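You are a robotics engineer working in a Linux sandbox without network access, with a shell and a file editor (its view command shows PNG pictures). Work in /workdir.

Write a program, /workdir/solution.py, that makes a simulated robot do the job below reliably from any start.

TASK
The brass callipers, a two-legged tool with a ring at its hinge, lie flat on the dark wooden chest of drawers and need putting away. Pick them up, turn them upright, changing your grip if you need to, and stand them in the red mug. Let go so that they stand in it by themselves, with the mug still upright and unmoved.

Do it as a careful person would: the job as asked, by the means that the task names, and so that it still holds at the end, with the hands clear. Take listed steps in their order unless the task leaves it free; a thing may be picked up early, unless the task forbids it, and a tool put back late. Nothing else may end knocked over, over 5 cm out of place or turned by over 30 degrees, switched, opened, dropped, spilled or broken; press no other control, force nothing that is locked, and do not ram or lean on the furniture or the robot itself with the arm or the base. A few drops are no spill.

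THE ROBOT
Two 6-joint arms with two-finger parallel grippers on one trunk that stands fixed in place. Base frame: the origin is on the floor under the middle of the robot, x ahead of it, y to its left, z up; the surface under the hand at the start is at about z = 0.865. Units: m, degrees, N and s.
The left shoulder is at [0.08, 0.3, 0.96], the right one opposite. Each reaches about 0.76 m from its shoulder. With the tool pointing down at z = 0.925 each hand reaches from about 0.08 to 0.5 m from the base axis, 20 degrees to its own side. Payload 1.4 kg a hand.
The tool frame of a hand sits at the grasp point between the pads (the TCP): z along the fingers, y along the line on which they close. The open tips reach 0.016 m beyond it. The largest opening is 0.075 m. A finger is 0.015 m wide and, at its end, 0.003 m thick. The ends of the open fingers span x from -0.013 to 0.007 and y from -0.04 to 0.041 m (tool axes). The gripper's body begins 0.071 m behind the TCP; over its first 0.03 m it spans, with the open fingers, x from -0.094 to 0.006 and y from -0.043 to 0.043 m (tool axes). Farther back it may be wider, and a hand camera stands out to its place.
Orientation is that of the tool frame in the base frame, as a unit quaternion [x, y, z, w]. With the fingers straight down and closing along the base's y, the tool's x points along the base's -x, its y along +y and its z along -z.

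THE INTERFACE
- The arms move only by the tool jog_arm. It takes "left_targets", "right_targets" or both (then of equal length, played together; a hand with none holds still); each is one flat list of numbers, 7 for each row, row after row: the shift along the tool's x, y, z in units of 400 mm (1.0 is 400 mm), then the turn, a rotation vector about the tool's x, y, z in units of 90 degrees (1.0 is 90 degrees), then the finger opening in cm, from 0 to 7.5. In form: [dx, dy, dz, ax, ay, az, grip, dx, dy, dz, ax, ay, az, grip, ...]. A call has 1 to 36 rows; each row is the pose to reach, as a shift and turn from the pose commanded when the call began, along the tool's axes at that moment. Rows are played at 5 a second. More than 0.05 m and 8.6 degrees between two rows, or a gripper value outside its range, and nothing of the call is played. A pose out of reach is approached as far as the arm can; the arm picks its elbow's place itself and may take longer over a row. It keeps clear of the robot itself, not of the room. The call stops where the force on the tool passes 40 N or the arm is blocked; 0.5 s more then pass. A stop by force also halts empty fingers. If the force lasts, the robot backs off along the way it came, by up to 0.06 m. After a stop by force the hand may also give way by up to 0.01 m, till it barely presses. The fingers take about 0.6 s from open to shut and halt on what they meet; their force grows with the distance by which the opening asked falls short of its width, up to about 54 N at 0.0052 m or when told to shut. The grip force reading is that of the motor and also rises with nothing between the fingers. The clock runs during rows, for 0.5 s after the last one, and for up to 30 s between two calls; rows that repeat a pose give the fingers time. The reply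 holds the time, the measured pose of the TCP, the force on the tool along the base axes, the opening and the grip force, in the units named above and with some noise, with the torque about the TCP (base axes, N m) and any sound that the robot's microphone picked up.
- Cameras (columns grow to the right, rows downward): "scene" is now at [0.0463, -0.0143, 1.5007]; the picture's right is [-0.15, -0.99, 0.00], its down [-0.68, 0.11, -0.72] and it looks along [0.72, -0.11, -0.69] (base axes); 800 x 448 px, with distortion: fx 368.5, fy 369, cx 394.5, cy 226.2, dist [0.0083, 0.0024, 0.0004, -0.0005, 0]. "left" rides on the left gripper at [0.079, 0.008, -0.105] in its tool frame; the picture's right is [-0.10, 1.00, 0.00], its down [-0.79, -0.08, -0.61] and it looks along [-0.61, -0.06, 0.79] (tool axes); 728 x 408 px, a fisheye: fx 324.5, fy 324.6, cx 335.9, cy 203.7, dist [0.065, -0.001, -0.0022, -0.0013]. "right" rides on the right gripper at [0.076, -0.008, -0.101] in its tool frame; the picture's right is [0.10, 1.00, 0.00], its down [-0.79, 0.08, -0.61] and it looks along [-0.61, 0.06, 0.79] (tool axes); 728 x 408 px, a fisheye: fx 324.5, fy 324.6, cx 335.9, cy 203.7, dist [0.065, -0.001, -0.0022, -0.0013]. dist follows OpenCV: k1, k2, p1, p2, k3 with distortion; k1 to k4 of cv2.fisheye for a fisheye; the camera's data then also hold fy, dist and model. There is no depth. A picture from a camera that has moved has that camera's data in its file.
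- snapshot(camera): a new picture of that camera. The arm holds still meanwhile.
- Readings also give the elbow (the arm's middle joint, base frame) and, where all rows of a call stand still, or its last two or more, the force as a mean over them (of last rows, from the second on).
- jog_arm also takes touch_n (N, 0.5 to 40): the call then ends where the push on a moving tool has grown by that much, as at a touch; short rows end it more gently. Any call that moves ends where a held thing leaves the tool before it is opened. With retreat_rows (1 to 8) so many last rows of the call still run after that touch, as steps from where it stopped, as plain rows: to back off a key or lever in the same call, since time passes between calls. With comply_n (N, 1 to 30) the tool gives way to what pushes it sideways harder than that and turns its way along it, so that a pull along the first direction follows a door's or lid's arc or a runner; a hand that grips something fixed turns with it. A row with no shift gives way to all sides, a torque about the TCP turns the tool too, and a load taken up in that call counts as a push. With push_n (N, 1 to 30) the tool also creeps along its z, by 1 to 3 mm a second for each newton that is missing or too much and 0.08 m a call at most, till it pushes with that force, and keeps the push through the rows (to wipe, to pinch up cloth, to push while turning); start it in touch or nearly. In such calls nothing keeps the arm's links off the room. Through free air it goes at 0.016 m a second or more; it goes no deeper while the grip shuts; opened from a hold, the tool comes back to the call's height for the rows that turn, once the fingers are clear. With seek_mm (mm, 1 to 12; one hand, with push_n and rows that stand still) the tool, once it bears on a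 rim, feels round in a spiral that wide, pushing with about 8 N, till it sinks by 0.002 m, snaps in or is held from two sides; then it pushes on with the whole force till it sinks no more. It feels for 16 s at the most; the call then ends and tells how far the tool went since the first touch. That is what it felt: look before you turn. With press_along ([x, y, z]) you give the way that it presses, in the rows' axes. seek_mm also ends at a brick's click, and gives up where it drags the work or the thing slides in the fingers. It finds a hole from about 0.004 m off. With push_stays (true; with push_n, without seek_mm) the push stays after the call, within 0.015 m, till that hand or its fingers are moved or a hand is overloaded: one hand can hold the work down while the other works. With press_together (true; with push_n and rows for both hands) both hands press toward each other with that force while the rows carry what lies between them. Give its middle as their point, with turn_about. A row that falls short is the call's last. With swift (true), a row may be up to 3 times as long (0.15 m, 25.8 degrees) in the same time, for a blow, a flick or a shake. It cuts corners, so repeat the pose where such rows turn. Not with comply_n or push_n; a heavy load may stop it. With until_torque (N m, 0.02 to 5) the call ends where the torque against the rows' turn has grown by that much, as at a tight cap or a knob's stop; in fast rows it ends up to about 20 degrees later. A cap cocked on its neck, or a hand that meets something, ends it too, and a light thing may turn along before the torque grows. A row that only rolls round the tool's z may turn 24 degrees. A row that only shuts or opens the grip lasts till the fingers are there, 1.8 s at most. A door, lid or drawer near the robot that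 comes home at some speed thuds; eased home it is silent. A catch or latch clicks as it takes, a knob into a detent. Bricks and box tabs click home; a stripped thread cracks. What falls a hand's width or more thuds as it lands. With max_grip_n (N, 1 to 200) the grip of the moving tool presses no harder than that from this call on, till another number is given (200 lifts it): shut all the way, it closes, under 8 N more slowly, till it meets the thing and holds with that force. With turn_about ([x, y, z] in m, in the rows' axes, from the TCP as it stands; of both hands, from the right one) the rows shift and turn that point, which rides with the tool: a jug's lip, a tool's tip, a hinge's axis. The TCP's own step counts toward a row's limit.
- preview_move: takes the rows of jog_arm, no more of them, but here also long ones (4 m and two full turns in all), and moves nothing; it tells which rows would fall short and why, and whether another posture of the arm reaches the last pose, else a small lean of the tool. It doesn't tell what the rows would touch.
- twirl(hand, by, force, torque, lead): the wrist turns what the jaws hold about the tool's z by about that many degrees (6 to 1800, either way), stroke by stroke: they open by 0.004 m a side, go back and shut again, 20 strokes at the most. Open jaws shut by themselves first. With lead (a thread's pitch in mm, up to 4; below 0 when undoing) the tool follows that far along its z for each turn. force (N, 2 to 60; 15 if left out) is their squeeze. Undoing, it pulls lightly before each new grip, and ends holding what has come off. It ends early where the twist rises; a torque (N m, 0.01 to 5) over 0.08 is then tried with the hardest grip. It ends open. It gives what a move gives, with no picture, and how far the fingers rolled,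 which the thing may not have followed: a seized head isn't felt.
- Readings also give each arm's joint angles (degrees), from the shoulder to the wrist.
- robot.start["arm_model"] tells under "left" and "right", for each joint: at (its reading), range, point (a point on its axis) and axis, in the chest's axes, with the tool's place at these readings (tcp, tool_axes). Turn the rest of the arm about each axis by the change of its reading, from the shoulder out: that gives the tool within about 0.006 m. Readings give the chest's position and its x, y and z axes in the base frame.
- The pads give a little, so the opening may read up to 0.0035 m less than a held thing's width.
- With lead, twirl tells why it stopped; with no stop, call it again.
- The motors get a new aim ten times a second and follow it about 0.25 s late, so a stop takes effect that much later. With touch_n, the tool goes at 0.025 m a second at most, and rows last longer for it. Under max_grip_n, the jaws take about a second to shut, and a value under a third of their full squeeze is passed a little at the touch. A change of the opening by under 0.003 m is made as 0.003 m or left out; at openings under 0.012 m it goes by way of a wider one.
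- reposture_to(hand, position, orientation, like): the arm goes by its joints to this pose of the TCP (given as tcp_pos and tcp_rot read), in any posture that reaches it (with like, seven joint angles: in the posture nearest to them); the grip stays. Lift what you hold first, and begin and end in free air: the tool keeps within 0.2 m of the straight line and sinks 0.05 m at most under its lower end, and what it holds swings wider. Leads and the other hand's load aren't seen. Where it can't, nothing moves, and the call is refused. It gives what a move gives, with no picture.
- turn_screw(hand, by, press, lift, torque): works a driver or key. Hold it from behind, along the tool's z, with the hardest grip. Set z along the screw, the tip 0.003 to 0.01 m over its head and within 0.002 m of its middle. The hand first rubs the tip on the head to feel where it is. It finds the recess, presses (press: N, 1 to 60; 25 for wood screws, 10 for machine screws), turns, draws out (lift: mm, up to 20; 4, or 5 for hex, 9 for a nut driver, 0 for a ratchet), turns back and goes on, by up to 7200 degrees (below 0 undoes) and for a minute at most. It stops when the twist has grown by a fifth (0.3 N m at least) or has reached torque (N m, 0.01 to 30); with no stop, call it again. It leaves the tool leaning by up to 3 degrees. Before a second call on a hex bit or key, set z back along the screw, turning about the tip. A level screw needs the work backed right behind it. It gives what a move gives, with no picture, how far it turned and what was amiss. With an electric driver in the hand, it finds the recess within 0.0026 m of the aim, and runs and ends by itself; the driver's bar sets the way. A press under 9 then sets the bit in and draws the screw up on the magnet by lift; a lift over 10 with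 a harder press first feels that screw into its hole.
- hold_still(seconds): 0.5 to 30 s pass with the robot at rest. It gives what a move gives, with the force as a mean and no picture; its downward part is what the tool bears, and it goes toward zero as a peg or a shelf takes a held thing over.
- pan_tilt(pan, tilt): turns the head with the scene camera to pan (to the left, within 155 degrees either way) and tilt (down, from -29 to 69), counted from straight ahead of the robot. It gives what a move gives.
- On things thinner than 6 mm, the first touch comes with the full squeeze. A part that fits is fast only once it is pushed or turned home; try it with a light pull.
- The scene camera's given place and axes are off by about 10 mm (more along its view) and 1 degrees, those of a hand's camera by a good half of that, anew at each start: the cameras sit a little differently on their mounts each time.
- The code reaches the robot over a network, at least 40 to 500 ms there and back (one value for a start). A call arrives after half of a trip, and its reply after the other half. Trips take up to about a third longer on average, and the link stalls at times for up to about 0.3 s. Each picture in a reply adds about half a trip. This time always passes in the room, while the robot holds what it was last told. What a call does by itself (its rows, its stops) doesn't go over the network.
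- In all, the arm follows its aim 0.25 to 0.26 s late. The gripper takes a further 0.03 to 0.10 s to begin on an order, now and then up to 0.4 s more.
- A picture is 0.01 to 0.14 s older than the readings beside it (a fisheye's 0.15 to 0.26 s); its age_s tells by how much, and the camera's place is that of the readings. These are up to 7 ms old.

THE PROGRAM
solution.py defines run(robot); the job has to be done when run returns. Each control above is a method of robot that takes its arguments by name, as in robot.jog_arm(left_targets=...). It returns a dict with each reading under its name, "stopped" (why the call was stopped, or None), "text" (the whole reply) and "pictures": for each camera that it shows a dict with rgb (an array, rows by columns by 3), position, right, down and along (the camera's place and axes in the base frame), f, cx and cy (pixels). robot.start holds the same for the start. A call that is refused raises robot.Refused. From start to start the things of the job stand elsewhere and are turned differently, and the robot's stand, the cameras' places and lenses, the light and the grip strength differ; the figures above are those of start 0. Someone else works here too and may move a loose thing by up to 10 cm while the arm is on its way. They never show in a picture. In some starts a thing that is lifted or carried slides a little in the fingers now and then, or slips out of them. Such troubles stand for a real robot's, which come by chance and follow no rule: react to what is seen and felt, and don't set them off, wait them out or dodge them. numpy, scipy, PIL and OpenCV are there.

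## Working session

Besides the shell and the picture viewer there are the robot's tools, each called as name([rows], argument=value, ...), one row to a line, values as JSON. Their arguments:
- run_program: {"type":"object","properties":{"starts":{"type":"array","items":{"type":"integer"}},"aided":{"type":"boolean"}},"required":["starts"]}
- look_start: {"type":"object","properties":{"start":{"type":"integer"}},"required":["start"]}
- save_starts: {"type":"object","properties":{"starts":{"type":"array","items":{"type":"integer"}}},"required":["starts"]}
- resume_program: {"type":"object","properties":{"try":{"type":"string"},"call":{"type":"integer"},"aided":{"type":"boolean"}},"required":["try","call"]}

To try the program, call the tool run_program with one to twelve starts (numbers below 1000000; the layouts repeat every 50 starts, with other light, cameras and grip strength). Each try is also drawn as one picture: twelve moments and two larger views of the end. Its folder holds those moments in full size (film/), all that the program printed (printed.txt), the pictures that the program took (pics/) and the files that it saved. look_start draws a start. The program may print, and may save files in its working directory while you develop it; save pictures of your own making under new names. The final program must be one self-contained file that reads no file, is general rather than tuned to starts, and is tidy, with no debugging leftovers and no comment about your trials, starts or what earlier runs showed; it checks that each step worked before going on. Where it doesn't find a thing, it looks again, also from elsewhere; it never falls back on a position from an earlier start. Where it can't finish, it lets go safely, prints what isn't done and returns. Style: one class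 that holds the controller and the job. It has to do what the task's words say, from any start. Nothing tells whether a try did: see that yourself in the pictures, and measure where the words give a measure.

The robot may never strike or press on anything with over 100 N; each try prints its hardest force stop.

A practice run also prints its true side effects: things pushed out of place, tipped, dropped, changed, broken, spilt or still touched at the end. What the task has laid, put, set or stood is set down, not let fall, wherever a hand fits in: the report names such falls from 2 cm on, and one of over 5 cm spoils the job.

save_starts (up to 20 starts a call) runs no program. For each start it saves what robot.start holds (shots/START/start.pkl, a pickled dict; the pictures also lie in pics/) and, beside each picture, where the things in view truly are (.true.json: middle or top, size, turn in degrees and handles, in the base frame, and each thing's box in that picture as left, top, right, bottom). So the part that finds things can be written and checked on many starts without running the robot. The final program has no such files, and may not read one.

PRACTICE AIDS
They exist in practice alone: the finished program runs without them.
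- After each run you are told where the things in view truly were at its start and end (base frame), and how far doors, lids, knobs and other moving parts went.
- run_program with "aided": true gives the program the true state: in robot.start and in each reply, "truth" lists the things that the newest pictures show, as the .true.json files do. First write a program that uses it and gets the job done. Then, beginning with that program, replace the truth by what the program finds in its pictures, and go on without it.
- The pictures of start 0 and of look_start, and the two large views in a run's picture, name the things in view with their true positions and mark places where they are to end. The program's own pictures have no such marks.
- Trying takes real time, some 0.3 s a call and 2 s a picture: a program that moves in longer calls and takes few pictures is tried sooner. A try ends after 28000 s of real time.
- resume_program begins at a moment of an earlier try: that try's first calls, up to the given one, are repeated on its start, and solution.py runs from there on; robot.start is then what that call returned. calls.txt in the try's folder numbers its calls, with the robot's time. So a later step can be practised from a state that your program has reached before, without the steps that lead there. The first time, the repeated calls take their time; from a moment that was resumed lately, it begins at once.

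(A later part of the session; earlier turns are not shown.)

```bash
cd /workdir; cat dev/src/a_head.py
```

```text
"""Stand the brass callipers, ring up, in the red mug.

The callipers are carried by their hinge, taken from above so that the legs hang down once the
hand is level.  Where the hinge is beyond such a grip they are first drawn nearer by the legs.
Things are found by fitting their outlines to the pictures.  Each hand first gauges its droop by
sighting the mug, and the free hand's camera guides the tips into it.  After every slide or
setback the job goes on from a fresh look.

A pose is a place and a matrix of axes; a load is the callipers' pose in the tool frame.
Units are metres and degrees.
"""
from collections import namedtuple
from contextlib import suppress
from itertools import product

import cv2
import numpy as np
from scipy import ndimage, signal
from scipy.spatial.transform import Rotation

TOP = 0.865                       # height of the chest's top
UP = np.array([0.0, 0.0, 1.0])
SIDE = {'left': 1, 'right': -1}
OTHER = {'left': 'right', 'right': 'left'}
SHOULDER = {hand: np.array([0.06, 0.3 * side, 0.96]) for hand, side in SIDE.items()}
HAND_EYE = np.array([0.079, 0.0, -0.105])     # a hand's camera in its tool frame
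WRIST = np.array([-0.044, 0.0, -0.1665])      # and its wrist
HAND_LENGTH = 0.24                            # from the axis on which the wrist nods


# ------------------------------------------------------------------------------------ geometry

def turn(axis, degrees):
    """Rotation matrices about one base axis, for a number or an array of angles."""
    angle = np.radians(np.asarray(degrees, float))
    vector = angle.reshape(-1, 1) * np.eye(3)['xyz'.index(axis)]
    return Rotation.from_rotvec(vector).as_matrix().reshape(angle.shape + (3, 3))


def orient(yaw, tilt):
    """Tool axes with the fingers tilted from straight down toward the heading yaw."""
    return turn('z', yaw) @ turn('y', -np.asarray(tilt, float)) @ np.diag([-1.0, 1.0, -1.0])


def rotation(vector):
    return Rotation.from_rotvec(vector, degrees=True).as_matrix()


def rotation_vector(matrix):
    return Rotation.from_matrix(matrix).as_rotvec(degrees=True)


def carry(points, pos, rot):
    """Points of a body in the base frame, for one pose of it or for an array of poses."""
    return np.asarray(points) @ np.swapaxes(rot, -1, -2) + np.asarray(pos)[..., None, :]


def carry_balls(balls, pos, rot):
    """The same for balls (x, y, z, radius) and one pose."""
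    return np.c_[carry(balls[:, :3], pos, rot), balls[:, 3]]


def unit(vector):
    return vector / np.linalg.norm(vector, axis=-1, keepdims=True)


def heading(vector):
    return np.degrees(np.arctan2(vector[..., 1], vector[..., 0]))


def wrap(degrees):
    return (degrees + 180) % 360 - 180


def circle(centre, radius, axis, count=32):
    """Points of a circle round one of the axes."""
    angle = np.linspace(0, 2 * np.pi, count, endpoint=False)[:, None]
    first, second = np.roll(np.eye(3), -'xyz'.index(axis), 0)[1:]
    return np.asarray(centre) + radius * (np.cos(angle) * first + np.sin(angle) * second)


def drooped(hand, pos, rot, degrees):
    """Where tool poses really are if the joints let the hand tip down so far from its readings.

    It tips about the wrist, and the arm gives so that a hand pointing down stays in its place.
    """
    facing = turn('z', heading(pos + rot @ WRIST - SHOULDER[hand]))
    tipped = facing @ turn('y', degrees) @ np.swapaxes(facing, -1, -2) @ rot
    swing = tipped[..., 2] - rot[..., 2] + np.radians(degrees) * facing[..., 0]
    return pos + HAND_LENGTH * swing * [0.5, 0.5, 1], tipped


def joint_margin(hand, pos, rot):
    """Degrees that the tightest joint has left at these tool poses; negative out of reach."""
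    wrist = pos + rot @ WRIST - SHOULDER[hand]
    x, y, z = np.moveaxis(turn('z', -heading(wrist)) @ rot, -1, 0)
    pitch = np.arctan2(z[..., 0], z[..., 2]) % (2 * np.pi)
    out = np.hypot(wrist[..., 0], wrist[..., 1]) - 0.02 - 0.074 * np.sin(pitch)
    rise = wrist[..., 2] - 0.074 * np.cos(pitch)
    upper, lower = 0.264, 0.2523
    cosine = (out ** 2 + rise ** 2 - upper ** 2 - lower ** 2) / (2 * upper * lower)
    bend = np.arccos(np.clip(cosine, -1, 1))
    shoulder = np.arctan2(out, rise) - np.arctan2(lower * np.sin(bend), upper + lower * cosine)
    nod = np.degrees(pitch - shoulder - bend) - 13.76
    across = np.stack([np.cos(pitch), 0 * pitch, -np.sin(pitch)], -1)
    roll = np.degrees(np.arctan2((y * across).sum(-1), (x * across).sum(-1)))
    swing = np.degrees(np.arcsin(np.clip(z[..., 1], -1, 1)))
    return np.min([np.degrees(bend) - 10, 155 - np.degrees(bend), 88 - abs(nod),
                   80 - abs(swing), 118 - abs(roll)], 0)


# -------------------------------------------------------------------------------------- shapes
# A shape is a list of convex parts, each given by points.  The callipers' frame sits in the
# hinge, x toward the ring and z across their flat; the mug's sits under its middle.

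LEG_LENGTH = 0.1295
HINGE_RADIUS = 0.0112
LEG = [(-0.004, 0.0048, 0.0036), (-0.0965, 0.0213, 0.0036), (-LEG_LENGTH, 0.0248, 0.0018)]
CALLIPERS = [np.vstack([circle([x, side * y, 0], r, 'x', 12) for x, y, r in LEG[i:i + 2]])
             for side in (1, -1) for i in (0, 1)]
CALLIPERS += [np.vstack([circle([0, 0, z], HINGE_RADIUS, 'z') for z in (0.003, 0.004)]),
              np.vstack([circle([x, 0, 0], 0.0043, 'x', 12) for x in (0.005, 0.0325)])]
TIPS = np.array([-LEG_LENGTH, 0, 0])
BALANCE = np.array([-0.035, 0, 0])
CALLIPERS_BALLS = np.array([(x, side * y, 0, r) for side in (1, -1) for x, y, r in (
    (0.043, 0, 0.016), (0.02, 0, 0.006), (0, 0, 0.011), (-0.03, 0.009, 0.004),
    (-0.06, 0.015, 0.004), (-0.095, 0.021, 0.004), (-LEG_LENGTH, 0.025, 0.002))])
LYING_HEIGHT = TOP + 0.005

MUG_RADIUS, MUG_HEIGHT, MUG_DEPTH = 0.039, 0.095, 0.088
MUG_RIM = [circle([0, 0, MUG_HEIGHT], MUG_RADIUS, 'z', 48)]
MUG_WALL = [np.vstack([circle([0, 0, 0], MUG_RADIUS - 0.004, 'z', 48),
                       circle([0, 0, 0.005], MUG_RADIUS, 'z', 48), MUG_RIM[0]])]


def finger_ends(gap):
    """The last 30 mm of both fingers, in the tool frame."""
    sections = [(0.016, 0.003, 0.004, 0.0026), (0.0145, -0.0054, 0.0066, 0.0026),
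                (0.006, -0.0138, 0.0066, 0.004), (-0.016, -0.0285, 0.0066, 0.0086)]
    return [np.array([[x, side * (gap / 2 + y), z] for z, back, front, thick in sections
                      for x in (back, front) for y in (0, thick)]) for side in (1, -1)]


def hand_balls(gap):
    """Balls (x, y, z, radius) that cover a hand and its camera; the fingertips come first."""
    fingers = [(x, side * (gap / 2 + y), z, r) for x, y, z, r in (
        (0, 0.002, 0.009, 0.007), (-0.008, 0.004, -0.014, 0.015), (-0.016, 0.006, -0.048, 0.024),
        (-0.044, 0.004, -0.044, 0.014)) for side in (1, -1)]
    rails = [(x, side * y, z, r) for x, y, z, r in (
        (-0.02, 0.03, -0.085, 0.026), (-0.056, 0.033, -0.069, 0.015),
        (-0.084, 0.033, -0.069, 0.015)) for side in (1, -1)]
    body = [(-0.08, 0, -0.073, 0.02), (-0.044, 0, -0.11, 0.05), (-0.044, 0, -0.17, 0.05),
            (0.04, 0, -0.115, 0.015), (0.087, 0, -0.113, 0.022)]
    return np.array(fingers + rails + body)


# -------------------------------------------------------------------------------------- vision

def without_cast(rgb):
    """A picture's colours, scaled so that its palest things are a slightly warm white."""
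    colours = cv2.blur(rgb, (5, 5))[::3, ::3].reshape(-1, 3)
    colours = colours[colours.max(1) < 245]
    paleness = colours.min(1)
    white = np.median(colours[paleness >= np.percentile(paleness, 95)], 0) + 1
    wanted = np.clip(white / white[1], (1.04, 1, 0.8), (1.2, 1, 0.96)) * white[1]
    return np.minimum(rgb * wanted / white, 255).astype(np.float32)


def view_of(picture):
    """A picture with its camera as arrays."""
    axes = np.array([picture['right'], picture['down'], picture['along']], float).T
    left, _, right = np.linalg.svd(axes)
    return {'rgb': without_cast(picture['rgb']), 'rot': left @ right,
            'pos': np.array(picture['position'], float),
            'focal': np.array([picture['f'], picture.get('fy', picture['f'])]),
            'centre': np.array([picture['cx'], picture['cy']]),
            'dist': list(picture.get('dist', [])) + [0.0] * 5,
            'fisheye': picture.get('model') == 'fisheye'}


def reseated(view, before, after):
    """The same picture, taken by a hand that was in the pose after instead of the pose before."""
    turned = after[1] @ before[1].T
    pos = after[0] + turned @ (view['pos'] - before[0])
    return {**view, 'pos': pos, 'rot': turned @ view['rot']}


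def project(view, points):
    """The pixels at which the camera sees these points."""
    x, y, z = np.moveaxis((points - view['pos']) @ view['rot'], -1, 0)
    k = view['dist']
    if view['fisheye']:
        radius = np.hypot(x, y) + 1e-12
        angle = np.arctan2(radius, z)
        gain = angle * np.polyval([k[3], k[2], k[1], k[0], 1], np.minimum(angle, 1.4) ** 2) / radius
        u, v = x * gain, y * gain
    else:
        x, y = x / np.maximum(z, 1e-3), y / np.maximum(z, 1e-3)
        square = x * x + y * y
        gain = np.polyval([k[4], k[1], k[0], 1], np.minimum(square, 3))
        u = x * gain + 2 * k[2] * x * y + k[3] * (square + 2 * x * x)
        v = y * gain + 2 * k[3] * x * y + k[2] * (square + 2 * y * y)
    return np.stack([u, v], -1) * view['focal'] + view['centre']


def sample(image, pixels, outside=0.0):
    """The image's values at these pixels."""
    if image.ndim == 3:
        return np.stack([sample(plane, pixels, outside) for plane in np.moveaxis(image, -1, 0)], -1)
    return ndimage.map_coordinates(image, [pixels[..., 1], pixels[..., 0]], order=1, cval=outside)


def plane_grid(xs, ys, z):
    x, y = np.meshgrid(xs, ys, indexing='ij')
    return np.stack([x, y, np.full_like(x, z)], -1)


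def wood_colour(view):
    """The middle colour of the brown that the camera sees on the work top, or None."""
    grid = plane_grid(np.arange(0.40, 0.70, 0.005), np.arange(-0.40, 0.25, 0.005), TOP)
    colours = sample(view['rgb'], project(view, grid)).reshape(-1, 3)
    r, g, b = colours.T
    brown = (r - b > 0.4 * r + 5) & (g - b > 0.15 * (r - b)) & (g - b < 0.63 * (r - b))
    return np.median(colours[brown], 0) if brown.sum() > 300 else None


def colour_maps(view, wood):
    """How much each pixel looks like brass, red or white glaze, a finger and so on, 0 to 1."""
    r, g, b = np.moveaxis(cv2.GaussianBlur(view['rgb'], (0, 0), 0.6), -1, 0)
    yellow = g - b - (r - b) * (wood[1] - wood[2]) / (wood[0] - wood[2])
    brass = np.minimum(yellow, 2 * (r - g)) / (r + g + 60) / 0.09
    red = np.minimum(-yellow / (r + 40) / 0.2, (r - g) / (r + 20) / 0.5)
    white = (np.minimum(g, b) - wood[2]) / (1.5 * wood[0])
    tint = (np.maximum(r, g) - b) / (wood[0] - wood[2])
    finger = np.minimum(1.15 - tint / 0.8, 1.7 - g / wood[0])
    clutter = np.maximum(np.minimum(1.5 - tint / 0.5, 2 - g / wood[1]),
                         abs(yellow) / (r + g + 60) / 0.12)
    maps = {'brass': brass, 'red': red, 'white': white, 'finger': finger, 'clutter': clutter}
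    return {name: np.clip(image, 0, 1).astype(np.float32) for name, image in maps.items()}


def silhouette(view, parts, pos, rot, spacing=3.0):
    """Points round a shape as the camera sees it, and their outward normals in the picture."""
    eye = (view['pos'] - pos) @ rot
    middle = np.vstack(parts).mean(0) - eye
    ahead = unit(middle)
    right = unit(np.cross(ahead, [0.31, 0.52, 0.79]))
    frame = np.stack([right, np.cross(ahead, right), ahead], -1)

    def flatten(points):
        local = (points - eye) @ frame
        return (local[:, :2] / local[:, 2:] * view['focal'][0]).astype(np.float32)

    hulls = [part[cv2.convexHull(flatten(part), returnPoints=False)[:, 0]] for part in parts]
    flats = [flatten(hull) for hull in hulls]
    points, tangents = [], []
    for hull, flat in zip(hulls, flats):
        edges = np.roll(hull, -1, 0) - hull
        ends = np.r_[0, np.cumsum(np.linalg.norm(np.roll(flat, -1, 0) - flat, axis=1))]
        where = np.interp(np.arange(0.5, ends[-1], spacing), ends, np.arange(len(ends)))
        index = where.astype(int) % len(hull)
        along = hull[index] + edges[index] * (where % 1)[:, None]
        keep = [all(cv2.pointPolygonTest(other, p.tolist(), True) < 0.3 for other in flats
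                    if other is not flat) for p in flatten(along)]
        points.append(along[keep])
        tangents.append(unit(edges[index][keep]))
    points, tangents = np.vstack(points), np.vstack(tangents)
    step = unit(project(view, carry(points + 1e-4 * tangents, pos, rot))
                - project(view, carry(points, pos, rot)))
    return points, np.stack([step[:, 1], -step[:, 0]], -1)


def fit_outline(view, layers, pos, rot, spread, reaches):
    """Move a shape till its outline lies on the edges of the pictures that go with it.

    layers holds (image, parts) pairs, spread the expected error of the given pose (three
    shifts, three turns, base axes) and reaches how many pixels to search in each round.
    Gives the pose and, for each layer, the share of the outline that found its edge.
    """
    spread = np.asarray(spread, float)

    def place(x):
        return pos + x[:3] * spread[:3], rotation(x[3:6] * spread[3:]) @ rot

    x = np.zeros(7)               # the pose's change, then how far blur moves all edges out
    for reach in reaches:
        offsets = np.arange(-reach - 1, reach + 1.1, 0.25)
        rows, misses, strengths = [], [], []
        for image, parts in layers:
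            points, normals = silhouette(view, parts, *place(x))
            pixels = project(view, carry(points, *place(x)))
            lines = pixels[:, None] + normals[:, None] * offsets[:, None]
            profile = sample(image, lines, np.nan)
            drop = np.nan_to_num(profile[:, :-8] - profile[:, 8:])
            drop = ndimage.gaussian_filter1d(drop, 1.5, axis=1)
            best = np.argmax(drop * np.exp(-0.5 * (offsets[4:-4] / reach) ** 2), 1)
            misses.append(offsets[4:-4][best] - 0.5 * x[6])
            strengths.append(np.clip((drop.max(1) - 0.08) / 0.15, 0, 1))
            moved = [project(view, carry(points, *place(x + 0.01 * e))) for e in np.eye(7)[:6]]
            outward = ((moved - pixels) * normals).sum(-1).T / 0.01
            rows.append(np.c_[outward, np.full(len(best), 0.5)])
        slope, miss, strength = np.vstack(rows), np.hstack(misses), np.hstack(strengths)
        step = np.zeros(7)
        for scale in np.linspace(reach, max(0.7, reach / 4), 5):
            weight = strength / (1 + ((miss - slope @ step) / scale) ** 2) ** 2 / 2
            weighted = slope.T * weight
            step = np.linalg.solve(weighted @ slope + np.eye(7), weighted @ miss - x)
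        x += step
    shares = [np.mean(s * (abs(m - r @ step) < 1.5)) for r, m, s in zip(rows, misses, strengths)]
    return *place(x), shares


def search_callipers(view, brass, xs, ys, yaws, step=0.002):
    """The best match of callipers lying with the hinge within xs and ys: score, place, heading."""
    pad = 0.15
    grid = plane_grid(np.arange(xs[0] - pad, xs[1] + pad, step),
                      np.arange(ys[0] - pad, ys[1] + pad, step), LYING_HEIGHT)
    flat = cv2.GaussianBlur(sample(brass, project(view, grid)), (0, 0), 1.0)
    border = int(pad / step)
    hinges = np.argwhere(cv2.blur(flat, (5, 5))[border:-border, border:-border] > 0.25) + border
    along = np.linspace(-0.045, -0.122, 12)
    spine = np.interp(-along, [-x for x, _, _ in LEG], [y for _, y, _ in LEG])
    lines = [np.c_[along, spine], np.c_[along, -spine]]
    lines.append(np.c_[np.linspace(-0.008, 0.025, 12), np.zeros(12)])
    flanks = np.array([0.011, 0.011, 0.018])[:, None, None] * [0, 1]
    probes = np.array([lines, lines + flanks, lines - flanks])
    best = (0.0, None, None)
    for yaw in yaws if len(hinges) else []:
        shifts = np.rint(probes @ turn('z', yaw)[:2, :2].T / step).astype(int)
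        cells = hinges[:, None, None, None] + shifts
        values = flat[cells[..., 0], cells[..., 1]]
        ridge = (values[:, 0] - values[:, 1:].max(1)).mean(-1)
        score = (ridge.min(-1) + ridge.mean(-1)) / 2
        if score.max() > best[0]:
            best = (score.max(), grid[tuple(hinges[score.argmax()])], yaw)
    return best


def search_mug(view, maps, places):
    """The best match of the mug standing at one of these places: score and place."""
    facing = turn('z', heading(view['pos'] - places))
    ring = circle([0, 0, 0], 1, 'z', 16)
    near = ring[ring[:, 0] > 0.3] * MUG_RADIUS
    wall = np.vstack([near + z * UP for z in (0.015, 0.045, 0.075)])
    beside = [[0, side * (MUG_RADIUS + 0.012), z] for side in (1, -1) for z in (0.02, 0.05, 0.08)]
    mouth = ring * (MUG_RADIUS - 0.006) + MUG_HEIGHT * UP

    def mean(name, points):
        return sample(maps[name], project(view, carry(points, places, facing))).mean(-1)

    score = (mean('red', wall) - mean('red', beside) - mean('red', mouth)
             + np.minimum(mean('white', mouth), 0.5)) / 1.5
    return score.max(), places[score.argmax()]


def find_mug(view, maps, places):
    """Where the head's camera shows the mug standing, searching from these places; or None."""
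    score, place = search_mug(view, maps, places)
    place, axes, shares = fit_outline(
        view, [(maps['red'], MUG_WALL), (maps['white'], MUG_RIM)], place, np.eye(3),
        [0.015, 0.015, 0.001, 0.5, 0.5, 0.01], (5, 3, 2))
    CallipersJob.log('mug', round(score, 2), place, rotation_vector(axes), shares)  # DEV
    found = score > 0.4 and shares[0] > 0.42 and shares[1] > 0.5
    return place + MUG_HEIGHT * (axes[:, 2] - UP) if found else None


def sight_mug(view, maps, near):
    """The middle of the mug's mouth and its axes as a hand's camera shows them, or None.

    A shadow in the mouth or something in front of it gives false edges, so the fit is begun
    from several places.
    """
    ray, span = unit(near - view['pos']), np.arange(-0.06, 0.061, 0.004)
    aside = unit(np.cross(ray, UP))
    frame = np.array([ray, aside, np.cross(aside, ray)])
    shifts = np.array(list(product((-0.02, 0, 0.02), span, span)))
    score, place = search_mug(view, maps, near + shifts @ frame)
    layers = [(maps['red'], MUG_WALL), (maps['white'], MUG_RIM), (1 - maps['red'], MUG_RIM)]
    fits = [fit_outline(view, layers, place + nudge @ frame, np.eye(3),
                        [0.02, 0.02, 0.015, 4, 4, 0.01], (10, 7, 5, 3, 2))
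            for nudge in product([0], np.linspace(-0.03, 0.03, 7), (0, -0.012))]
    fits = [fit for fit in fits if min(fit[2]) > 0.3]
    if score < 0.4 or not fits:
        CallipersJob.log('nomug', round(score, 2))  # DEV
        return None
    place, axes, _ = max(fits, key=lambda fit: sum(fit[2]))
    CallipersJob.log('mug', round(score, 2), place, rotation_vector(axes), _)  # DEV
    return place + MUG_HEIGHT * axes[:, 2], axes


def handle_headings(view, red, mug):
    """The headings in which the mug's handle may point: where it is seen, or else hidden."""
    headings = np.arange(0, 360, 10)
    bow = [[r, 0, z] for r, z in ((0.056, 0.081), (0.066, 0.073), (0.071, 0.058), (0.068, 0.042),
                                  (0.058, 0.028))]
    pixels = project(view, carry(bow, mug, turn('z', headings)))
    body = cv2.convexHull(project(view, MUG_WALL[0] + mug).astype(np.float32))
    open_to_view = np.array([[cv2.pointPolygonTest(body, p.tolist(), True) < -2 for p in row]
                             for row in pixels])
    seen = sample(ndimage.maximum_filter(red, 3), pixels)
    score = ((np.minimum(seen, 0.6) - 0.3) * open_to_view).sum(1)
    return headings[score > score.max() - 0.65]


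def front_edge(view):
    """Where the top ends toward the robot: a glint with the top drawer's dark gap below it."""
    xs = np.arange(0.22, 0.52, 0.001)
    scores = []
    for slope in np.arange(-0.048, 0.05, 0.006):
        grid = plane_grid(xs, np.arange(-0.2, 0.16, 0.004), TOP)
        grid[..., 0] += slope * grid[..., 1]
        light = np.log(sample(view['rgb'], project(view, grid), np.nan).sum(-1) + 10)
        ridge = np.nan_to_num(light[3:-3] - (light[:-6] + light[6:]) / 2)
        line = np.clip(ridge, -0.15, 0.15).mean(1)
        scores.append(line[14:] - ndimage.minimum_filter1d(line, 7)[:-14])
    score = max(scores, key=np.max)
    return xs[17:-3][score > 0.85 * score.max()].max() - 0.005


def shelf_corner(view, white, edge):
    """The near corner of the pale shelf that rises from the top's left end."""
    ys = np.arange(0.0, 0.5, 0.002)
    pale = sample(white, project(view, plane_grid(edge + np.arange(0.2, 0.42, 0.01), ys, TOP)), 1)
    stretch = ndimage.minimum_filter1d(np.median(pale, 0), 15, origin=-7)[:-15]
    return np.array([edge + 0.13, ys[np.argmax(stretch > 0.7 * stretch.max())] - 0.01])


def finger_offset(view, image, pos, rot, gap):
    """How far from their read place the camera shows its own fingers, or None."""
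    parts = finger_ends(gap)
    points, normals = silhouette(view, parts, pos, rot, 5)
    across, ahead = np.arange(-0.018, 0.0181, 0.002), np.arange(-0.024, 0.0241, 0.006)
    shifts = np.stack(np.meshgrid(across, across, ahead), -1).reshape(-1, 3) @ view['rot'].T
    pixels = project(view, carry(points, pos + shifts, rot))
    score = (sample(image, pixels - 3 * normals) - sample(image, pixels + 3 * normals)).mean(1)
    found, _, (share,) = fit_outline(view, [(image, parts)], pos + shifts[score.argmax()], rot,
                                     [0.01] * 3 + [0.5] * 3, (6, 4, 2))
    return found - pos if share > 0.45 else None


def match_callipers(view, brass, pos, rot, shown=LEG_LENGTH):
    """How well callipers in each of these poses match, from the ring to this far down the legs."""
    down = np.linspace(0.012, shown - 0.003, 14)
    spine = np.interp(down, [-x for x, _, _ in LEG], [y for _, y, _ in LEG])
    probes = np.vstack([np.c_[-down, spine], np.c_[-down, -spine], [[0.015, 0], [0.025, 0]]])
    points = carry(np.c_[probes, np.zeros(len(probes))], pos, rot)
    axis = rot[..., None, :, 0]
    aside = unit(np.cross(axis, points - view['pos'])) * 0.011

    def seen(where):
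        return sample(brass, project(view, where))

    score = (seen(points) - (seen(points + aside) + seen(points - aside)) / 2).mean(-1)
    if shown < LEG_LENGTH:
        return score
    ends = points[..., [13, 27], :]
    return score + 0.2 * (seen(ends) - seen(ends - 0.007 * axis)).mean(-1)


def find_held(view, brass, tips, axes):
    """The tips' place, the axes and the share of outline found, for hanging callipers.

    The pads keep them from twisting: a fit that twists far has laid both legs on one.
    """
    ahead = unit((tips - view['pos']) * [1, 1, 0])
    aside, lean = (a.reshape(-1, 1) for a in np.meshgrid(
        np.arange(-0.03, 0.0301, 0.0015), np.arange(-8, 9, 2)))
    rot = rotation(lean * ahead) @ axes
    fits = []
    for height in np.arange(-0.035, 0.015, 0.007):
        pos = tips + aside * np.cross(ahead, UP) + height * UP - rot @ TIPS
        best = match_callipers(view, brass, pos, rot).argmax()
        fits.append(fit_outline(view, [(brass, CALLIPERS)], pos[best], rot[best],
                                [0.003] * 3 + [2, 2, 1.2], (4, 3, 2, 2)))

    def merit(fit):
        twist = abs(rotation_vector(axes.T @ fit[1])[0])
        return fit[2][0] + match_callipers(view, brass, *fit[:2]) - max(0, twist - 3.5) / 10

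    pos, rot, (share,) = max(fits, key=merit)
    return pos + rot @ TIPS, rot, share


def find_gripped(view, brass, hinge, axes):
    """The hinge's place, the axes and the share of outline found, from the holding hand's camera.

    The hinge stays between the fingertips, so its distance from the camera is kept.  A pose far
    from the given one has to fit clearly better than one close to it.
    """
    hinge, axes = (hinge - view['pos']) @ view['rot'], view['rot'].T @ axes
    local = {**view, 'pos': np.zeros(3), 'rot': np.eye(3)}
    pitch, roll, down = (a.ravel() for a in np.meshgrid(
        np.arange(-44, 45, 4), np.arange(-24, 25, 3), np.arange(-0.021, 0.0091, 0.002)))
    pos, rot = hinge + down[:, None] * [0, 1, 0], axes @ turn('z', roll) @ turn('y', pitch)
    best = match_callipers(local, brass, pos, rot, 0.06).argmax()
    close, far = (fit_outline(local, [(brass, CALLIPERS)], *guess,
                              [0.002, 0.002, 0.0001, 3, 0.5, 3], (9, 9, 6, 4, 2))
                  for guess in ((hinge, axes), (pos[best], rot[best])))
    pos, rot, (share,) = far if far[2][0] > close[2][0] + 0.06 else close
    return view['pos'] + view['rot'] @ pos, view['rot'] @ rot, share


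def legs_in_mouth(view, maps, mug, axes):
    """Whether both legs cross the white of the mug's mouth and neither hangs before its wall."""
    mouth = mug + MUG_HEIGHT * UP
    back = unit((view['pos'] - mug) * [1, 1, 0])
    aside = np.cross(UP, back)
    band = (mouth + np.arange(-0.034, 0.0341, 0.001)[:, None, None] * aside
            + np.arange(0, 0.0061, 0.0015)[:, None] * axes[:, 0])
    r, _, b = np.moveaxis(sample(view['rgb'], project(view, band)), -1, 0)
    tint = ndimage.gaussian_filter1d(np.median(r - b, 1), 0.8) / (np.median(r) + 15)
    legs = len(signal.find_peaks(tint, prominence=0.13, distance=7)[0])
    wall = (mouth + MUG_RADIUS * (turn('z', np.arange(-70, 71, 2)) @ back)[:, None]
            - np.arange(0.004, 0.011, 0.002)[:, None] * UP)
    outside = sample(maps['brass'], project(view, wall)).mean(1).max() > 0.3
    one_behind_the_other = abs(axes[:, 1] @ aside) < 0.25
    return legs >= (1 if one_behind_the_other else 2) and not outside


def stands_in_mug(view, maps, mug):
    """Whether the picture shows brass in the mug's mouth and the hinge end sticking out of it."""
    way, lean, spin, back = np.array(list(product(
        range(0, 360, 5), range(0, 35, 2), (-24, -8, 8, 24, 90), (-0.005, 0.008, 0.02)))).T
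    rot = turn('z', way) @ turn('y', lean - 90) @ turn('x', spin)
    tips = mug + (MUG_HEIGHT - MUG_DEPTH) * UP - back[:, None] * turn('z', way)[..., 0]
    above = match_callipers(view, maps['brass'], tips - rot @ TIPS, rot, shown=0.04).max()
    span = np.arange(-0.03, 0.0301, 0.002)
    grid = plane_grid(span, span, MUG_HEIGHT)
    mouth = mug + grid[np.hypot(grid[..., 0], grid[..., 1]) < 0.03]
    dull, bright = np.percentile(sample(maps['brass'], project(view, mouth)), (25, 92))
    CallipersJob.log('standing', above + 1.5 * (bright - dull), above)  # DEV
    return above + 1.5 * (bright - dull) > 0.8
```

```bash
cd /workdir; sed -n 1,480p dev/src/b_job.py
```

```text
# ----------------------------------------------------------------------------------------- job

PINCH = np.array([0.0, 0.0, 0.016])     # the middle between the fingertips, in the tool frame

# A spot to grip: its place on the callipers, the fingers' turn and opening, the widths that
# they may close to, and their greatest tilt.
Spot = namedtuple('Spot', 'place slant opening widths steepest')
HINGE = Spot(np.zeros(3), 0, 0.046, (0.016, 0.026), 22)
LEG_SPOTS = [Spot(np.array([x, side * y, 0]), -10 * side, 0.034, (0.003, 0.013), 42)
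             for x, y in ((-0.075, 0.0175), (-0.09, 0.020)) for side in (1, -1)]
Grip = namedtuple('Grip', 'hand spot facing tilt')      # facing: 0 toward the ring, 180 the tips
Hold = namedtuple('Hold', 'hand taken load')            # taken: the tool's pose as it gripped

ATTEMPTS = 26
LOW = TOP + 0.05                        # a hand under this height rises before it travels
HOVER = 0.06                            # how far the tips pass above the mug's rim
HELD_UP = 0.012                         # a tool this far above its command is resting on something
RING_AT_REST = np.array([[0.064, 0, 0.16, 0.012]])      # as a ball, from under the mug's middle
USUAL_DROOP = 3                         # what guiding the hands by their cameras makes up for
BEST_TILT = 10                          # lays the ends of the fingers flat on the top
EMPTY = 0.003                           # fingers shut farther than this hold nothing
FIRST_PULLS = ((0, 0, 0), (-0.03, 0, 0), (-0.06, 0, 0), (0, 0.04, 0), (0, -0.04, 0))
SPARES = {0.02: 0, 0.01: 1.5, 0.0: 4}   # reach to spare at the mug, and the cost of having no more
ASIDES = (0, 8, -8, 16, -16, 25, 35, 45, -25)   # how far the hand may turn from its arm at the mug
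MAP_XS, MAP_YS = np.arange(0.2, 0.95, 0.003), np.arange(-0.75, 0.45, 0.003)


class Setback(Exception):
    """A step did not work; the job goes on from a fresh look."""


def between(start, end, step, swing):
    """Evenly spaced poses after start up to end, at most step (m) and swing (degrees) apart."""
    shift, spin = end[0] - start[0], rotation_vector(end[1] @ start[1].T)
    count = int(np.ceil(max(1, np.linalg.norm(shift) / step, np.linalg.norm(spin) / swing)))
    return [(start[0] + shift * part, rotation(spin * part) @ start[1])
            for part in np.arange(1, count + 1) / count]


def along_path(start, path, step=0.02, swing=5):
    """The places and the axes of such poses all along a path."""
    poses = []
    for first, second in zip([start, *path], path):
        poses += between(first, second, step, swing)
    return np.array([pos for pos, _ in poses]), np.array([rot for _, rot in poses])


def short_of(wanted, actual):
    """By how much actual falls short of wanted; zero where it does not."""
    return np.maximum(0, wanted - actual)


def blend(sightings):
    """The vector that best fits these (vector, rows that weigh its error) pairs."""
    return np.linalg.lstsq(np.vstack([rows for _, rows in sightings]),
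                           np.hstack([rows @ vector for vector, rows in sightings]), rcond=None)[0]


def grip_pose(hinge, yaw, grip, height=0.0):
    """Tool poses with the fingertips at a height over a spot of the lying callipers."""
    rot = orient(yaw + grip.facing + grip.spot.slant, grip.tilt)
    return hinge + turn('z', yaw) @ grip.spot.place + (height - 0.005) * UP - rot @ PINCH, rot


def as_load(tool, hinge, axes):
    """The load for callipers seen in this pose; the pads hold the hinge's disc square to them."""
    pos, rot = tool
    along = axes[:, 0] @ rot
    flat = unit(np.cross(along, [0, 1, 0]))
    return (hinge - pos) @ rot * [1, 0, 1], np.stack([along, np.cross(flat, along), flat], -1)


class CallipersJob:
    """The controller and the job."""

    def __init__(self, robot):
        self.robot = robot
        self.readings = robot.start
        self.droop = dict.fromkeys(SIDE, 0.0)     # how far a hand tips down from its read pose
        self.to_gauge = 2 * list(SIDE)            # a hand gets a second try at that
        self.aim = {hand: self.pose(hand) for hand in SIDE}
        self.halted = {}                          # by hand: where the robot has dropped its aim
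        self.opening = {hand: 0.075 for hand in SIDE}
        self.wood = dict.fromkeys(('scene', *SIDE), (80.0, 45.0, 15.0))
        self.mount = {}                   # by hand: where its camera shows the tool, tool axes
        self.scene_shift = np.zeros(3)    # brings the scene camera's places to the arm's
        self.mug = None
        self.columns = None               # mug and handle as upright cylinders (x, y, radius, top)
        self.edge = None                  # x of the top's front edge
        self.shelf = None                 # x and y of the corner of what stands at its left end
        self.clutter = None               # map of the top: distance to the nearest other thing
        self.pale = None                  # map of the top: where brass is hard to see
        self.map_origin = None
        self.berth = 0.06                 # room to keep; less once scene_shift is known
        self.failed_grips = []
        self.failed_takes = 0             # each one asks for more reach to spare at the next
        self.hold = None

    # ----------------------------------------------------------------------------------- motion

    def pose(self, hand):
        rot = Rotation.from_quat(self.readings[hand + '_tcp_rot']).as_matrix()
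        return drooped(hand, np.array(self.readings[hand + '_tcp_pos']), rot, self.droop[hand])

    def as_read(self, hand, pos, rot):
        """These tool poses as the motors read them."""
        return drooped(hand, pos, rot, -self.droop[hand])

    def margin(self, hand, pos, rot):
        """Degrees of reach to spare, both where the tool is and where it is read to be."""
        return np.minimum(joint_margin(hand, pos, rot),
                          joint_margin(hand, *self.as_read(hand, pos, rot)))

    def gap(self, hand):
        return self.readings[hand + '_finger_gap']

    def move(self, hand, path, step=0.035, swing=7, rest=0, exact=True, **options):
        """Go through the poses of path in straight lines.

        A stop on the way is a setback; if exact, so is a pose that is out of reach.  A drooping
        arm may be called blocked although it has arrived, which is not.
        """
        poses = list(zip(*along_path(self.halted.get(hand, self.aim[hand]), path, step, swing)))
        poses += poses[-1:] * rest
        while poses:
            batch, poses = poses[:36], poses[36:]
            origin, axes = self.as_read(hand, *self.halted.get(hand, self.aim[hand]))
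            rows = [np.r_[(pos - origin) @ axes / 0.4, rotation_vector(axes.T @ rot) / 90,
                          self.opening[hand] * 100]
                    for pos, rot in (self.as_read(hand, *pose) for pose in batch)]
            self.readings = self.robot.jog_arm(**{hand + '_targets': np.ravel(rows).tolist()},
                                               **options)
            self.aim[hand] = batch[-1]
            self.halted.pop(hand, None)
            stopped = self.readings['stopped']
            if stopped and 'blocked' in stopped and np.linalg.norm(self.lag(hand)) < 0.025:
                self.halted[hand] = self.pose(hand)
            elif stopped or 'out of reach' in self.readings['text']:
                self.aim[hand] = self.pose(hand)
                if stopped or exact:
                    raise Setback(stopped or f'the {hand} arm fell short')

    def shift(self, hand, by, **options):
        pos, rot = self.aim[hand]
        self.move(hand, [(pos + by, rot)], **options)

    def lag(self, hand):
        """How far the soft joints leave the tool from its command."""
        return self.pose(hand)[0] - self.aim[hand][0]

    def settle(self, hand, within=0.002, rounds=3):
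        """Bring the tool to the pose last commanded, by commanding beyond it."""
        goal = self.aim[hand]
        for _ in range(rounds):
            pos, rot = self.pose(hand)
            miss, askew = goal[0] - pos, goal[1] @ rot.T
            if np.linalg.norm(miss) > 0.05:
                raise Setback(f'the {hand} arm did not get to its aim')
            if np.linalg.norm(miss) < within and np.linalg.norm(rotation_vector(askew)) < 1.5:
                return
            self.move(hand, [(self.aim[hand][0] + 0.85 * miss, askew @ self.aim[hand][1])], rest=1)

    def steer(self, hand, place, within=None):
        """Go to a place from where the tool really is, then make up for its lag sideways."""
        self.shift(hand, place - self.pose(hand)[0], step=0.008)
        for _ in range(3 if within else 0):
            pos, rot = self.pose(hand)
            aside = (place - pos) @ rot[:, 1]
            if abs(aside) < within:
                return
            self.shift(hand, aside * rot[:, 1], rest=1)

    def set_opening(self, hand, opening, **options):
        self.opening[hand] = opening
        self.move(hand, [self.aim[hand]], rest=2, **options)

    def rise(self, hand, height):
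        """Go straight up, tilting the fingers outward only as far as the wrist needs."""
        pos, rot = self.aim[hand]
        outward = turn('z', heading(pos - SHOULDER[hand]))
        path = []
        for up in (height / 3, height):
            rots = outward @ turn('y', -np.linspace(0, min(200 * up, 20), 9)) @ outward.T @ rot
            margins = np.minimum(self.margin(hand, pos + up * UP, rots), 7)
            path.append((pos + up * UP, rots[margins.argmax()]))
        self.move(hand, path, step=0.015, exact=False)

    def room(self, pos, rot, balls):
        """The least distance from a body's balls to the mug and the shelf, for each pose."""
        centres = carry(balls[:, :3], pos, rot)
        beside = np.linalg.norm(centres[..., None, :2] - self.columns[:, :2], axis=-1)
        above = centres[..., None, 2] - self.columns[:, 3]
        mug = np.hypot(np.maximum(beside - self.columns[:, 2], 0), np.maximum(above, 0)).min(-1)
        shelf = np.linalg.norm(np.maximum(self.shelf - centres[..., :2], 0), axis=-1)
        return (np.minimum(mug, shelf) - balls[:, 3]).min(-1)

    def travel(self, hand, goal, load=None, exact=True):
        """Go to a pose by the first of a few routes that is within reach and clear of things."""
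        start = self.aim[hand]
        balls = hand_balls(self.opening[hand])
        if load is not None:
            balls = np.vstack([balls, carry_balls(CALLIPERS_BALLS, *load)])

        def drawn_in(pose, up, back, straighten=0.0):
            out = (pose[0] - SHOULDER[hand]) * [1, 1, 0]
            easy = orient(heading(out), max(25, np.degrees(np.arccos(-pose[1][2, 2]))))
            rot = rotation(straighten * rotation_vector(easy @ pose[1].T)) @ pose[1]
            return pose[0] + up * UP - back * unit(out), rot

        detours = [(0.05, 0.02), (0.02, 0.07), (0.10, 0.05), (0.07, 0.12), (0.15, 0.10),
                   (0.06, 0.04, 0.5), (0.10, 0.05, 1), (0.15, 0.10, 1)]
        firsts, lasts = ([[]] + [[drawn_in(pose, *detour)] for detour in detours]
                         for pose in (start, goal))
        best, best_rating = None, -0.015 if exact else -np.inf
        for first, last in sorted(product(firsts, lasts), key=lambda pair: len(pair[0] + pair[1])):
            route = first + last + [goal]
            pos, rot = along_path(start, route)
            least = min(3, self.margin(hand, *start), self.margin(hand, *goal)) - 0.5
            rating = min(0, self.margin(hand, pos, rot).min() - least) / 100
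            if self.mug is not None:
                ends = min(self.berth, self.room(*start, balls), self.room(*goal, balls))
                rating += min(0, self.room(pos, rot, balls).min() - ends + 0.002)
            lowest = (carry(balls[:, :3], pos, rot)[..., 2] - balls[:, 3]).min(-1)
            rating += min(0, lowest.min() - min(lowest[0], lowest[-1], TOP + 0.04) + 0.003)
            if rating > best_rating:
                best, best_rating = route, rating
            if rating == 0:
                break
        if best is None:
            raise Setback(f'no clear way for the {hand} hand')
        self.move(hand, best, exact=exact)

    def park(self, hand, out=0.0):
        """Take an empty hand up and then back beside the trunk, out of the head's view."""
        pos = self.pose(hand)[0]
        home = np.array([0.25, (0.36 + out) * SIDE[hand], 0.99]), orient(0, 15)
        if np.linalg.norm(pos - home[0]) < 0.025:
            return
        if pos[2] < LOW:
            self.rise(hand, LOW + 0.02 - pos[2])
        self.travel(hand, home, exact=False)
        if np.linalg.norm(self.pose(hand)[0] - home[0]) < 0.08:
            self.anchor(hand, home)

    def anchor(self, hand, pose):
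        """Command a pose close by outright, so that the aim kept here is the robot's own again.

        All other moves are relative, and after a stop the robot's aim is known only roughly.
        """
        pos, rot = self.as_read(hand, *pose)
        self.log('anchor', hand, self.lag(hand))  # DEV
        with suppress(self.robot.Refused):
            self.readings = self.robot.reposture_to(
                hand=hand, position=pos.tolist(), like=list(self.readings[hand + '_joint angles']),
                orientation=Rotation.from_matrix(rot).as_quat().tolist())
            self.aim[hand] = self.pose(hand) if self.readings['stopped'] else pose
            self.halted.pop(hand, None)
            self.log('anchored', self.lag(hand), self.readings['stopped'], self.readings[hand + '_joint angles'])  # DEV

    # ---------------------------------------------------------------------------------- looking

    def look(self, camera):
        """A new picture, with the camera's place put right as far as it is known, and its maps."""
        view = view_of(self.robot.snapshot(camera=camera)['pictures'][camera])
        wood = wood_colour(view)
        if wood is not None:
            self.wood[camera] = wood
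        maps = colour_maps(view, self.wood[camera])
        if camera == 'scene':
            view['pos'] += self.scene_shift
            return view, maps
        pos, rot = self.pose(camera)
        view = reseated(view, self.as_read(camera, pos, rot), (pos, rot))
        view['pos'] -= rot @ self.mount.get(camera, np.zeros(3))
        return view, maps

    def note_mug(self, view, maps):
        """Bring the mug's place up to date from a scene picture; tells whether it was seen."""
        places = plane_grid(self.edge + np.arange(0, 0.5, 0.006),
                            self.shelf[1] + np.arange(-0.9, 0.03, 0.006), TOP)
        place = find_mug(view, maps, places.reshape(-1, 3))
        if place is None:
            return False
        if self.mug is None or np.linalg.norm(place - self.mug) > 0.008:
            ways = turn('z', handle_headings(view, maps['red'], place))[:, :2, 0]
            handle = [[*(place[:2] + way * out), 0.013, TOP + 0.087]
                      for way, out in product(ways, (0.05, 0.065))]
            self.columns = np.array([[*place[:2], MUG_RADIUS, TOP + MUG_HEIGHT], *handle])
        self.mug = place
        return True

    def look_at_mug(self, camera):
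        """A new picture and its maps, with the camera's place reckoned from the mug; or None."""
        view, maps = self.look(camera)
        if camera == 'scene':
            return (view, maps) if self.note_mug(view, maps) else None
        mug = sight_mug(view, maps, self.mug)
        if mug is None:
            return None
        view['pos'] = self.mug + MUG_HEIGHT * UP + (view['pos'] - mug[0]) @ mug[1]
        view['rot'] = mug[1].T @ view['rot']
        return view, maps

    def mug_has_moved(self, view, maps):
        before = self.mug
        return self.note_mug(view, maps) and np.linalg.norm(self.mug - before) > 0.008

    def find_lying(self, view, maps):
        """The hinge's place and the heading of the lying callipers in a scene picture, or None."""
        xs, ys = (self.edge - 0.01, self.edge + 0.5), (-0.68, 0.36)
        score, hinge, yaw = search_callipers(view, maps['brass'], xs, ys, np.arange(-180, 180, 3))
        if score < 0.15:
            return None
        hinge, axes, (share,) = fit_outline(
            view, [(maps['brass'], CALLIPERS)], hinge, turn('z', yaw),
            [0.01, 0.01, 0.001, 0.5, 0.5, 5], (3, 2, 2))
        self.log('lying', round(score, 2), hinge, heading(axes[:, 0]), share)  # DEV
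        return (np.r_[hinge[:2], LYING_HEIGHT], heading(axes[:, 0])) if share > 0.65 else None

    def map_top(self, view, maps, hinge, yaw):
        """Map how far each place on the top is from other things, and where it is pale."""
        grid = plane_grid(MAP_XS, MAP_YS, TOP)
        pixels = project(view, grid)
        self.map_origin = grid[0, 0]
        own = carry(CALLIPERS_BALLS[:, :3], hinge, turn('z', yaw))
        apart = np.linalg.norm(grid[..., None, :] - own, axis=-1) - CALLIPERS_BALLS[:, 3]
        other = (apart.min(-1) > 0.018) & (grid[..., 0] > self.edge + 0.02)
        taken = (cv2.GaussianBlur(sample(maps['clutter'], pixels, 1), (0, 0), 0.8) > 0.5) & other
        self.clutter = ndimage.distance_transform_edt(~taken) * 0.003
        self.pale = ((sample(maps['white'], pixels) > 0.3) & other).astype(float)
        self.keep('map', (taken, self.pale, self.edge, hinge, yaw, self.columns))  # DEV

    def on_map(self, layer, points):
        return sample(layer, (points - self.map_origin)[..., 1::-1] / 0.003)

    def shift_scene(self, offset):
        """Move all that the head has seen, and will see, to where a hand finds it."""
        self.scene_shift = self.scene_shift + offset
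        self.map_origin = self.map_origin + offset
        self.mug = self.mug + offset
        self.columns[:, :2] += offset[:2]
        self.shelf = self.shelf + offset[:2]
        self.edge += offset[0]
        self.berth = 0.035

    def survey(self):
        """Look over the top with both hands aside: the lying callipers, or None if they stand."""
        for pan, tilt, out in ((0, 55, 0), (20, 48, 0.08), (-25, 60, 0.08), (0, 42, 0.14)):
            for hand in SIDE:
                self.park(hand, out)
            if abs(np.subtract(self.readings['head pan, tilt'], (pan, tilt))).max() > 1.5:
                self.readings = self.robot.pan_tilt(pan=pan, tilt=tilt)
            view, maps = self.look('scene')
            self.edge = front_edge(view)
            self.shelf = shelf_corner(view, maps['white'], self.edge)
            self.log('edge', self.edge, 'shelf', self.shelf)  # DEV
            if not self.note_mug(view, maps):
                continue
            if stands_in_mug(view, maps, self.mug):
                return None
            lying = self.find_lying(view, maps)
            if lying is not None:
                self.map_top(view, maps, *lying)
                return lying
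        raise Setback('the mug or the callipers are not to be seen')

    def mug_post(self, way, tilt, distance):
        """The tool pose that has the mug's mouth in front of its camera, clear of the fingers."""
        rot = orient(way, tilt)
        eye = self.mug + MUG_HEIGHT * UP - distance * orient(way, tilt + 27)[:, 2]
        return eye - rot @ HAND_EYE, rot

    def seen_droop(self, hand, view, maps, guess):
        """The hand's droop by the mug's lean and height in its picture; None unless they agree."""
        tool = self.pose(hand)
        pos, rot = drooped(hand, *tool, guess)
        mug = sight_mug(reseated(view, tool, (pos, rot)), maps, self.mug)
        if mug is None:
            return None
        out = (mug[0] - pos + HAND_LENGTH * rot[:, 2]) * [1, 1, 0]
        lean = np.degrees(-mug[1][:, 2] @ unit(out))
        rise = np.degrees((mug[0][2] - TOP - MUG_HEIGHT) / np.linalg.norm(out))
        self.log('droop', hand, guess, lean, rise)  # DEV
        return guess + (lean + rise) / 2 if abs(lean - rise) < 3.5 else None

    def gauge(self, hand):
        """Sight the upright mug, and from now on allow for a droop beyond the usual."""
        posts = [self.mug_post(heading(self.mug - SHOULDER[hand]), tilt, distance)
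                 for distance, tilt in product((0.37, 0.42, 0.33, 0.5, 0.29), (33, 42, 22))]
        post = max(posts, key=lambda post: min(8, self.margin(hand, *post)))
        self.travel(hand, post, exact=False)
        if self.mug_has_moved(*self.look('scene')):
            raise Setback('the mug has been moved')
        view, maps = self.look(hand)
        for guess in (0, 10, -10):
            rough = self.seen_droop(hand, view, maps, guess)
            droop = None if rough is None else self.seen_droop(hand, view, maps, rough)
            if droop is not None:
                break
        else:
            raise Setback(f'the {hand} hand does not see the mug')
        self.log('gauged', hand, droop, 'margin', self.margin(hand, *post), post[0])  # DEV
        self.to_gauge = [other for other in self.to_gauge if other != hand]
        if abs(droop) > USUAL_DROOP:
            self.droop[hand] += droop
            self.aim[hand] = drooped(hand, *self.halted.pop(hand, self.aim[hand]), droop)

    def inspect(self, hand, hinge, yaw):
        """The pose of the lying callipers as the hand's own camera shows it.

        They lie level, so a slope of theirs is really the hand's, and their place allows for it.
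        """
        view, maps = self.look(hand)
        pos, rot = self.pose(hand)
        if hand not in self.mount:
            offset = finger_offset(view, maps['finger'], pos, rot, self.gap(hand))
            if offset is None:
                raise Setback('the hand camera does not show the fingers clearly')
            self.mount[hand] = offset @ rot
            view['pos'] -= offset
            self.log('mount', self.mount[hand])  # DEV
        xs, ys = hinge[:2, None] + [-0.06, 0.06]
        yaws = yaw + np.arange(-16, 17, 2)
        score, place, turned = search_callipers(view, maps['brass'], xs, ys, yaws)
        if score > 0.2:
            place, axes, (share,) = fit_outline(
                view, [(maps['brass'], CALLIPERS)], place, turn('z', turned),
                [0.02, 0.02, 0.012, 3, 3, 5], (12, 10, 7, 5, 3, 2))
            self.log('inspect', round(score, 2), place, rotation_vector(axes @ turn('z', -yaw)), share)  # DEV
            if share > 0.55:
                return pos + turn('z', heading(axes[:, 0])) @ axes.T @ (place - pos), axes
        raise Setback('the callipers are not where they were seen')

    def follow(self, hand, hinge, axes, shown):
        """Their pose from close by, where only so much of the legs is sure to show."""
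        view, maps = self.look(hand)
        span = np.arange(-0.016, 0.0161, 0.002)
        places = hinge + plane_grid(span, span, 0).reshape(-1, 3)
        scores = match_callipers(view, maps['brass'], places, axes, shown)
        place, found, (share,) = fit_outline(
            view, [(maps['brass'], CALLIPERS)], places[scores.argmax()], axes,
            [0.01, 0.01, 0.002, 1, 1, 3], (12, 9, 6, 4, 2))
        self.log('follow', round(scores.max(), 2), place, place - hinge, rotation_vector(found @ axes.T), share)  # DEV
        if share < 0.22:
            raise Setback('the callipers are not where they were seen')
        return place, found

    # --------------------------------------------------------------------------------- planning

    def grip_fits(self, hinge, yaw, grip, room):
        """Whether the hand can come down on callipers in these poses with this grip."""
        pos, rot = grip_pose(hinge, yaw, grip)
        return ((self.margin(grip.hand, pos, rot) > 4)
                & (self.margin(grip.hand, pos + 0.02 * UP, rot) > 2)
                & (self.room(pos, rot, hand_balls(grip.spot.opening)) > room))

    def hinge_tilt(self, hand, hinge, yaw, most, spare, room=0.015):
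        """The best tilt up to most for taking the hinge with reach to spare; infinite for none."""
        farther = hinge + spare * unit((hinge - SHOULDER[hand]) * [1, 1, 0])
        tilts = np.full(np.shape(yaw), np.inf)
        for tilt in sorted(range(2, most + 1, 2), key=lambda tilt: -abs(tilt - BEST_TILT + 0.5)):
            grip = Grip(hand, HINGE, 0, tilt)
            fits = self.grip_fits(hinge, yaw, grip, room) & self.grip_fits(farther, yaw, grip, 0)
            tilts = np.where(fits, tilt, tilts)
        pose = grip_pose(hinge, yaw, Grip(hand, HINGE, 0, 0))
        tips = carry(hand_balls(HINGE.opening)[:2, :3], *pose)
        return np.where(self.on_map(self.clutter, tips).min(-1) > room / 2, tilts, np.inf)

    def standing_pose(self, hand, load, spares):
        """The tool pose that holds the callipers' tips in the mug's mouth, or None.

        They lean a little away from the hand, so that they have only a short way to the rim,
        and so far that the fingers never point above level.  Some reach is left to spare, and
        where it can be, the ring comes to rest clear of the shelf.
        """
        least_lean = np.degrees(np.arctan2(load[1][2, 0], -load[1][0, 0]))
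        outward = heading(self.mug - SHOULDER[hand])
        ways = outward - SIDE[hand] * np.array(ASIDES)
```

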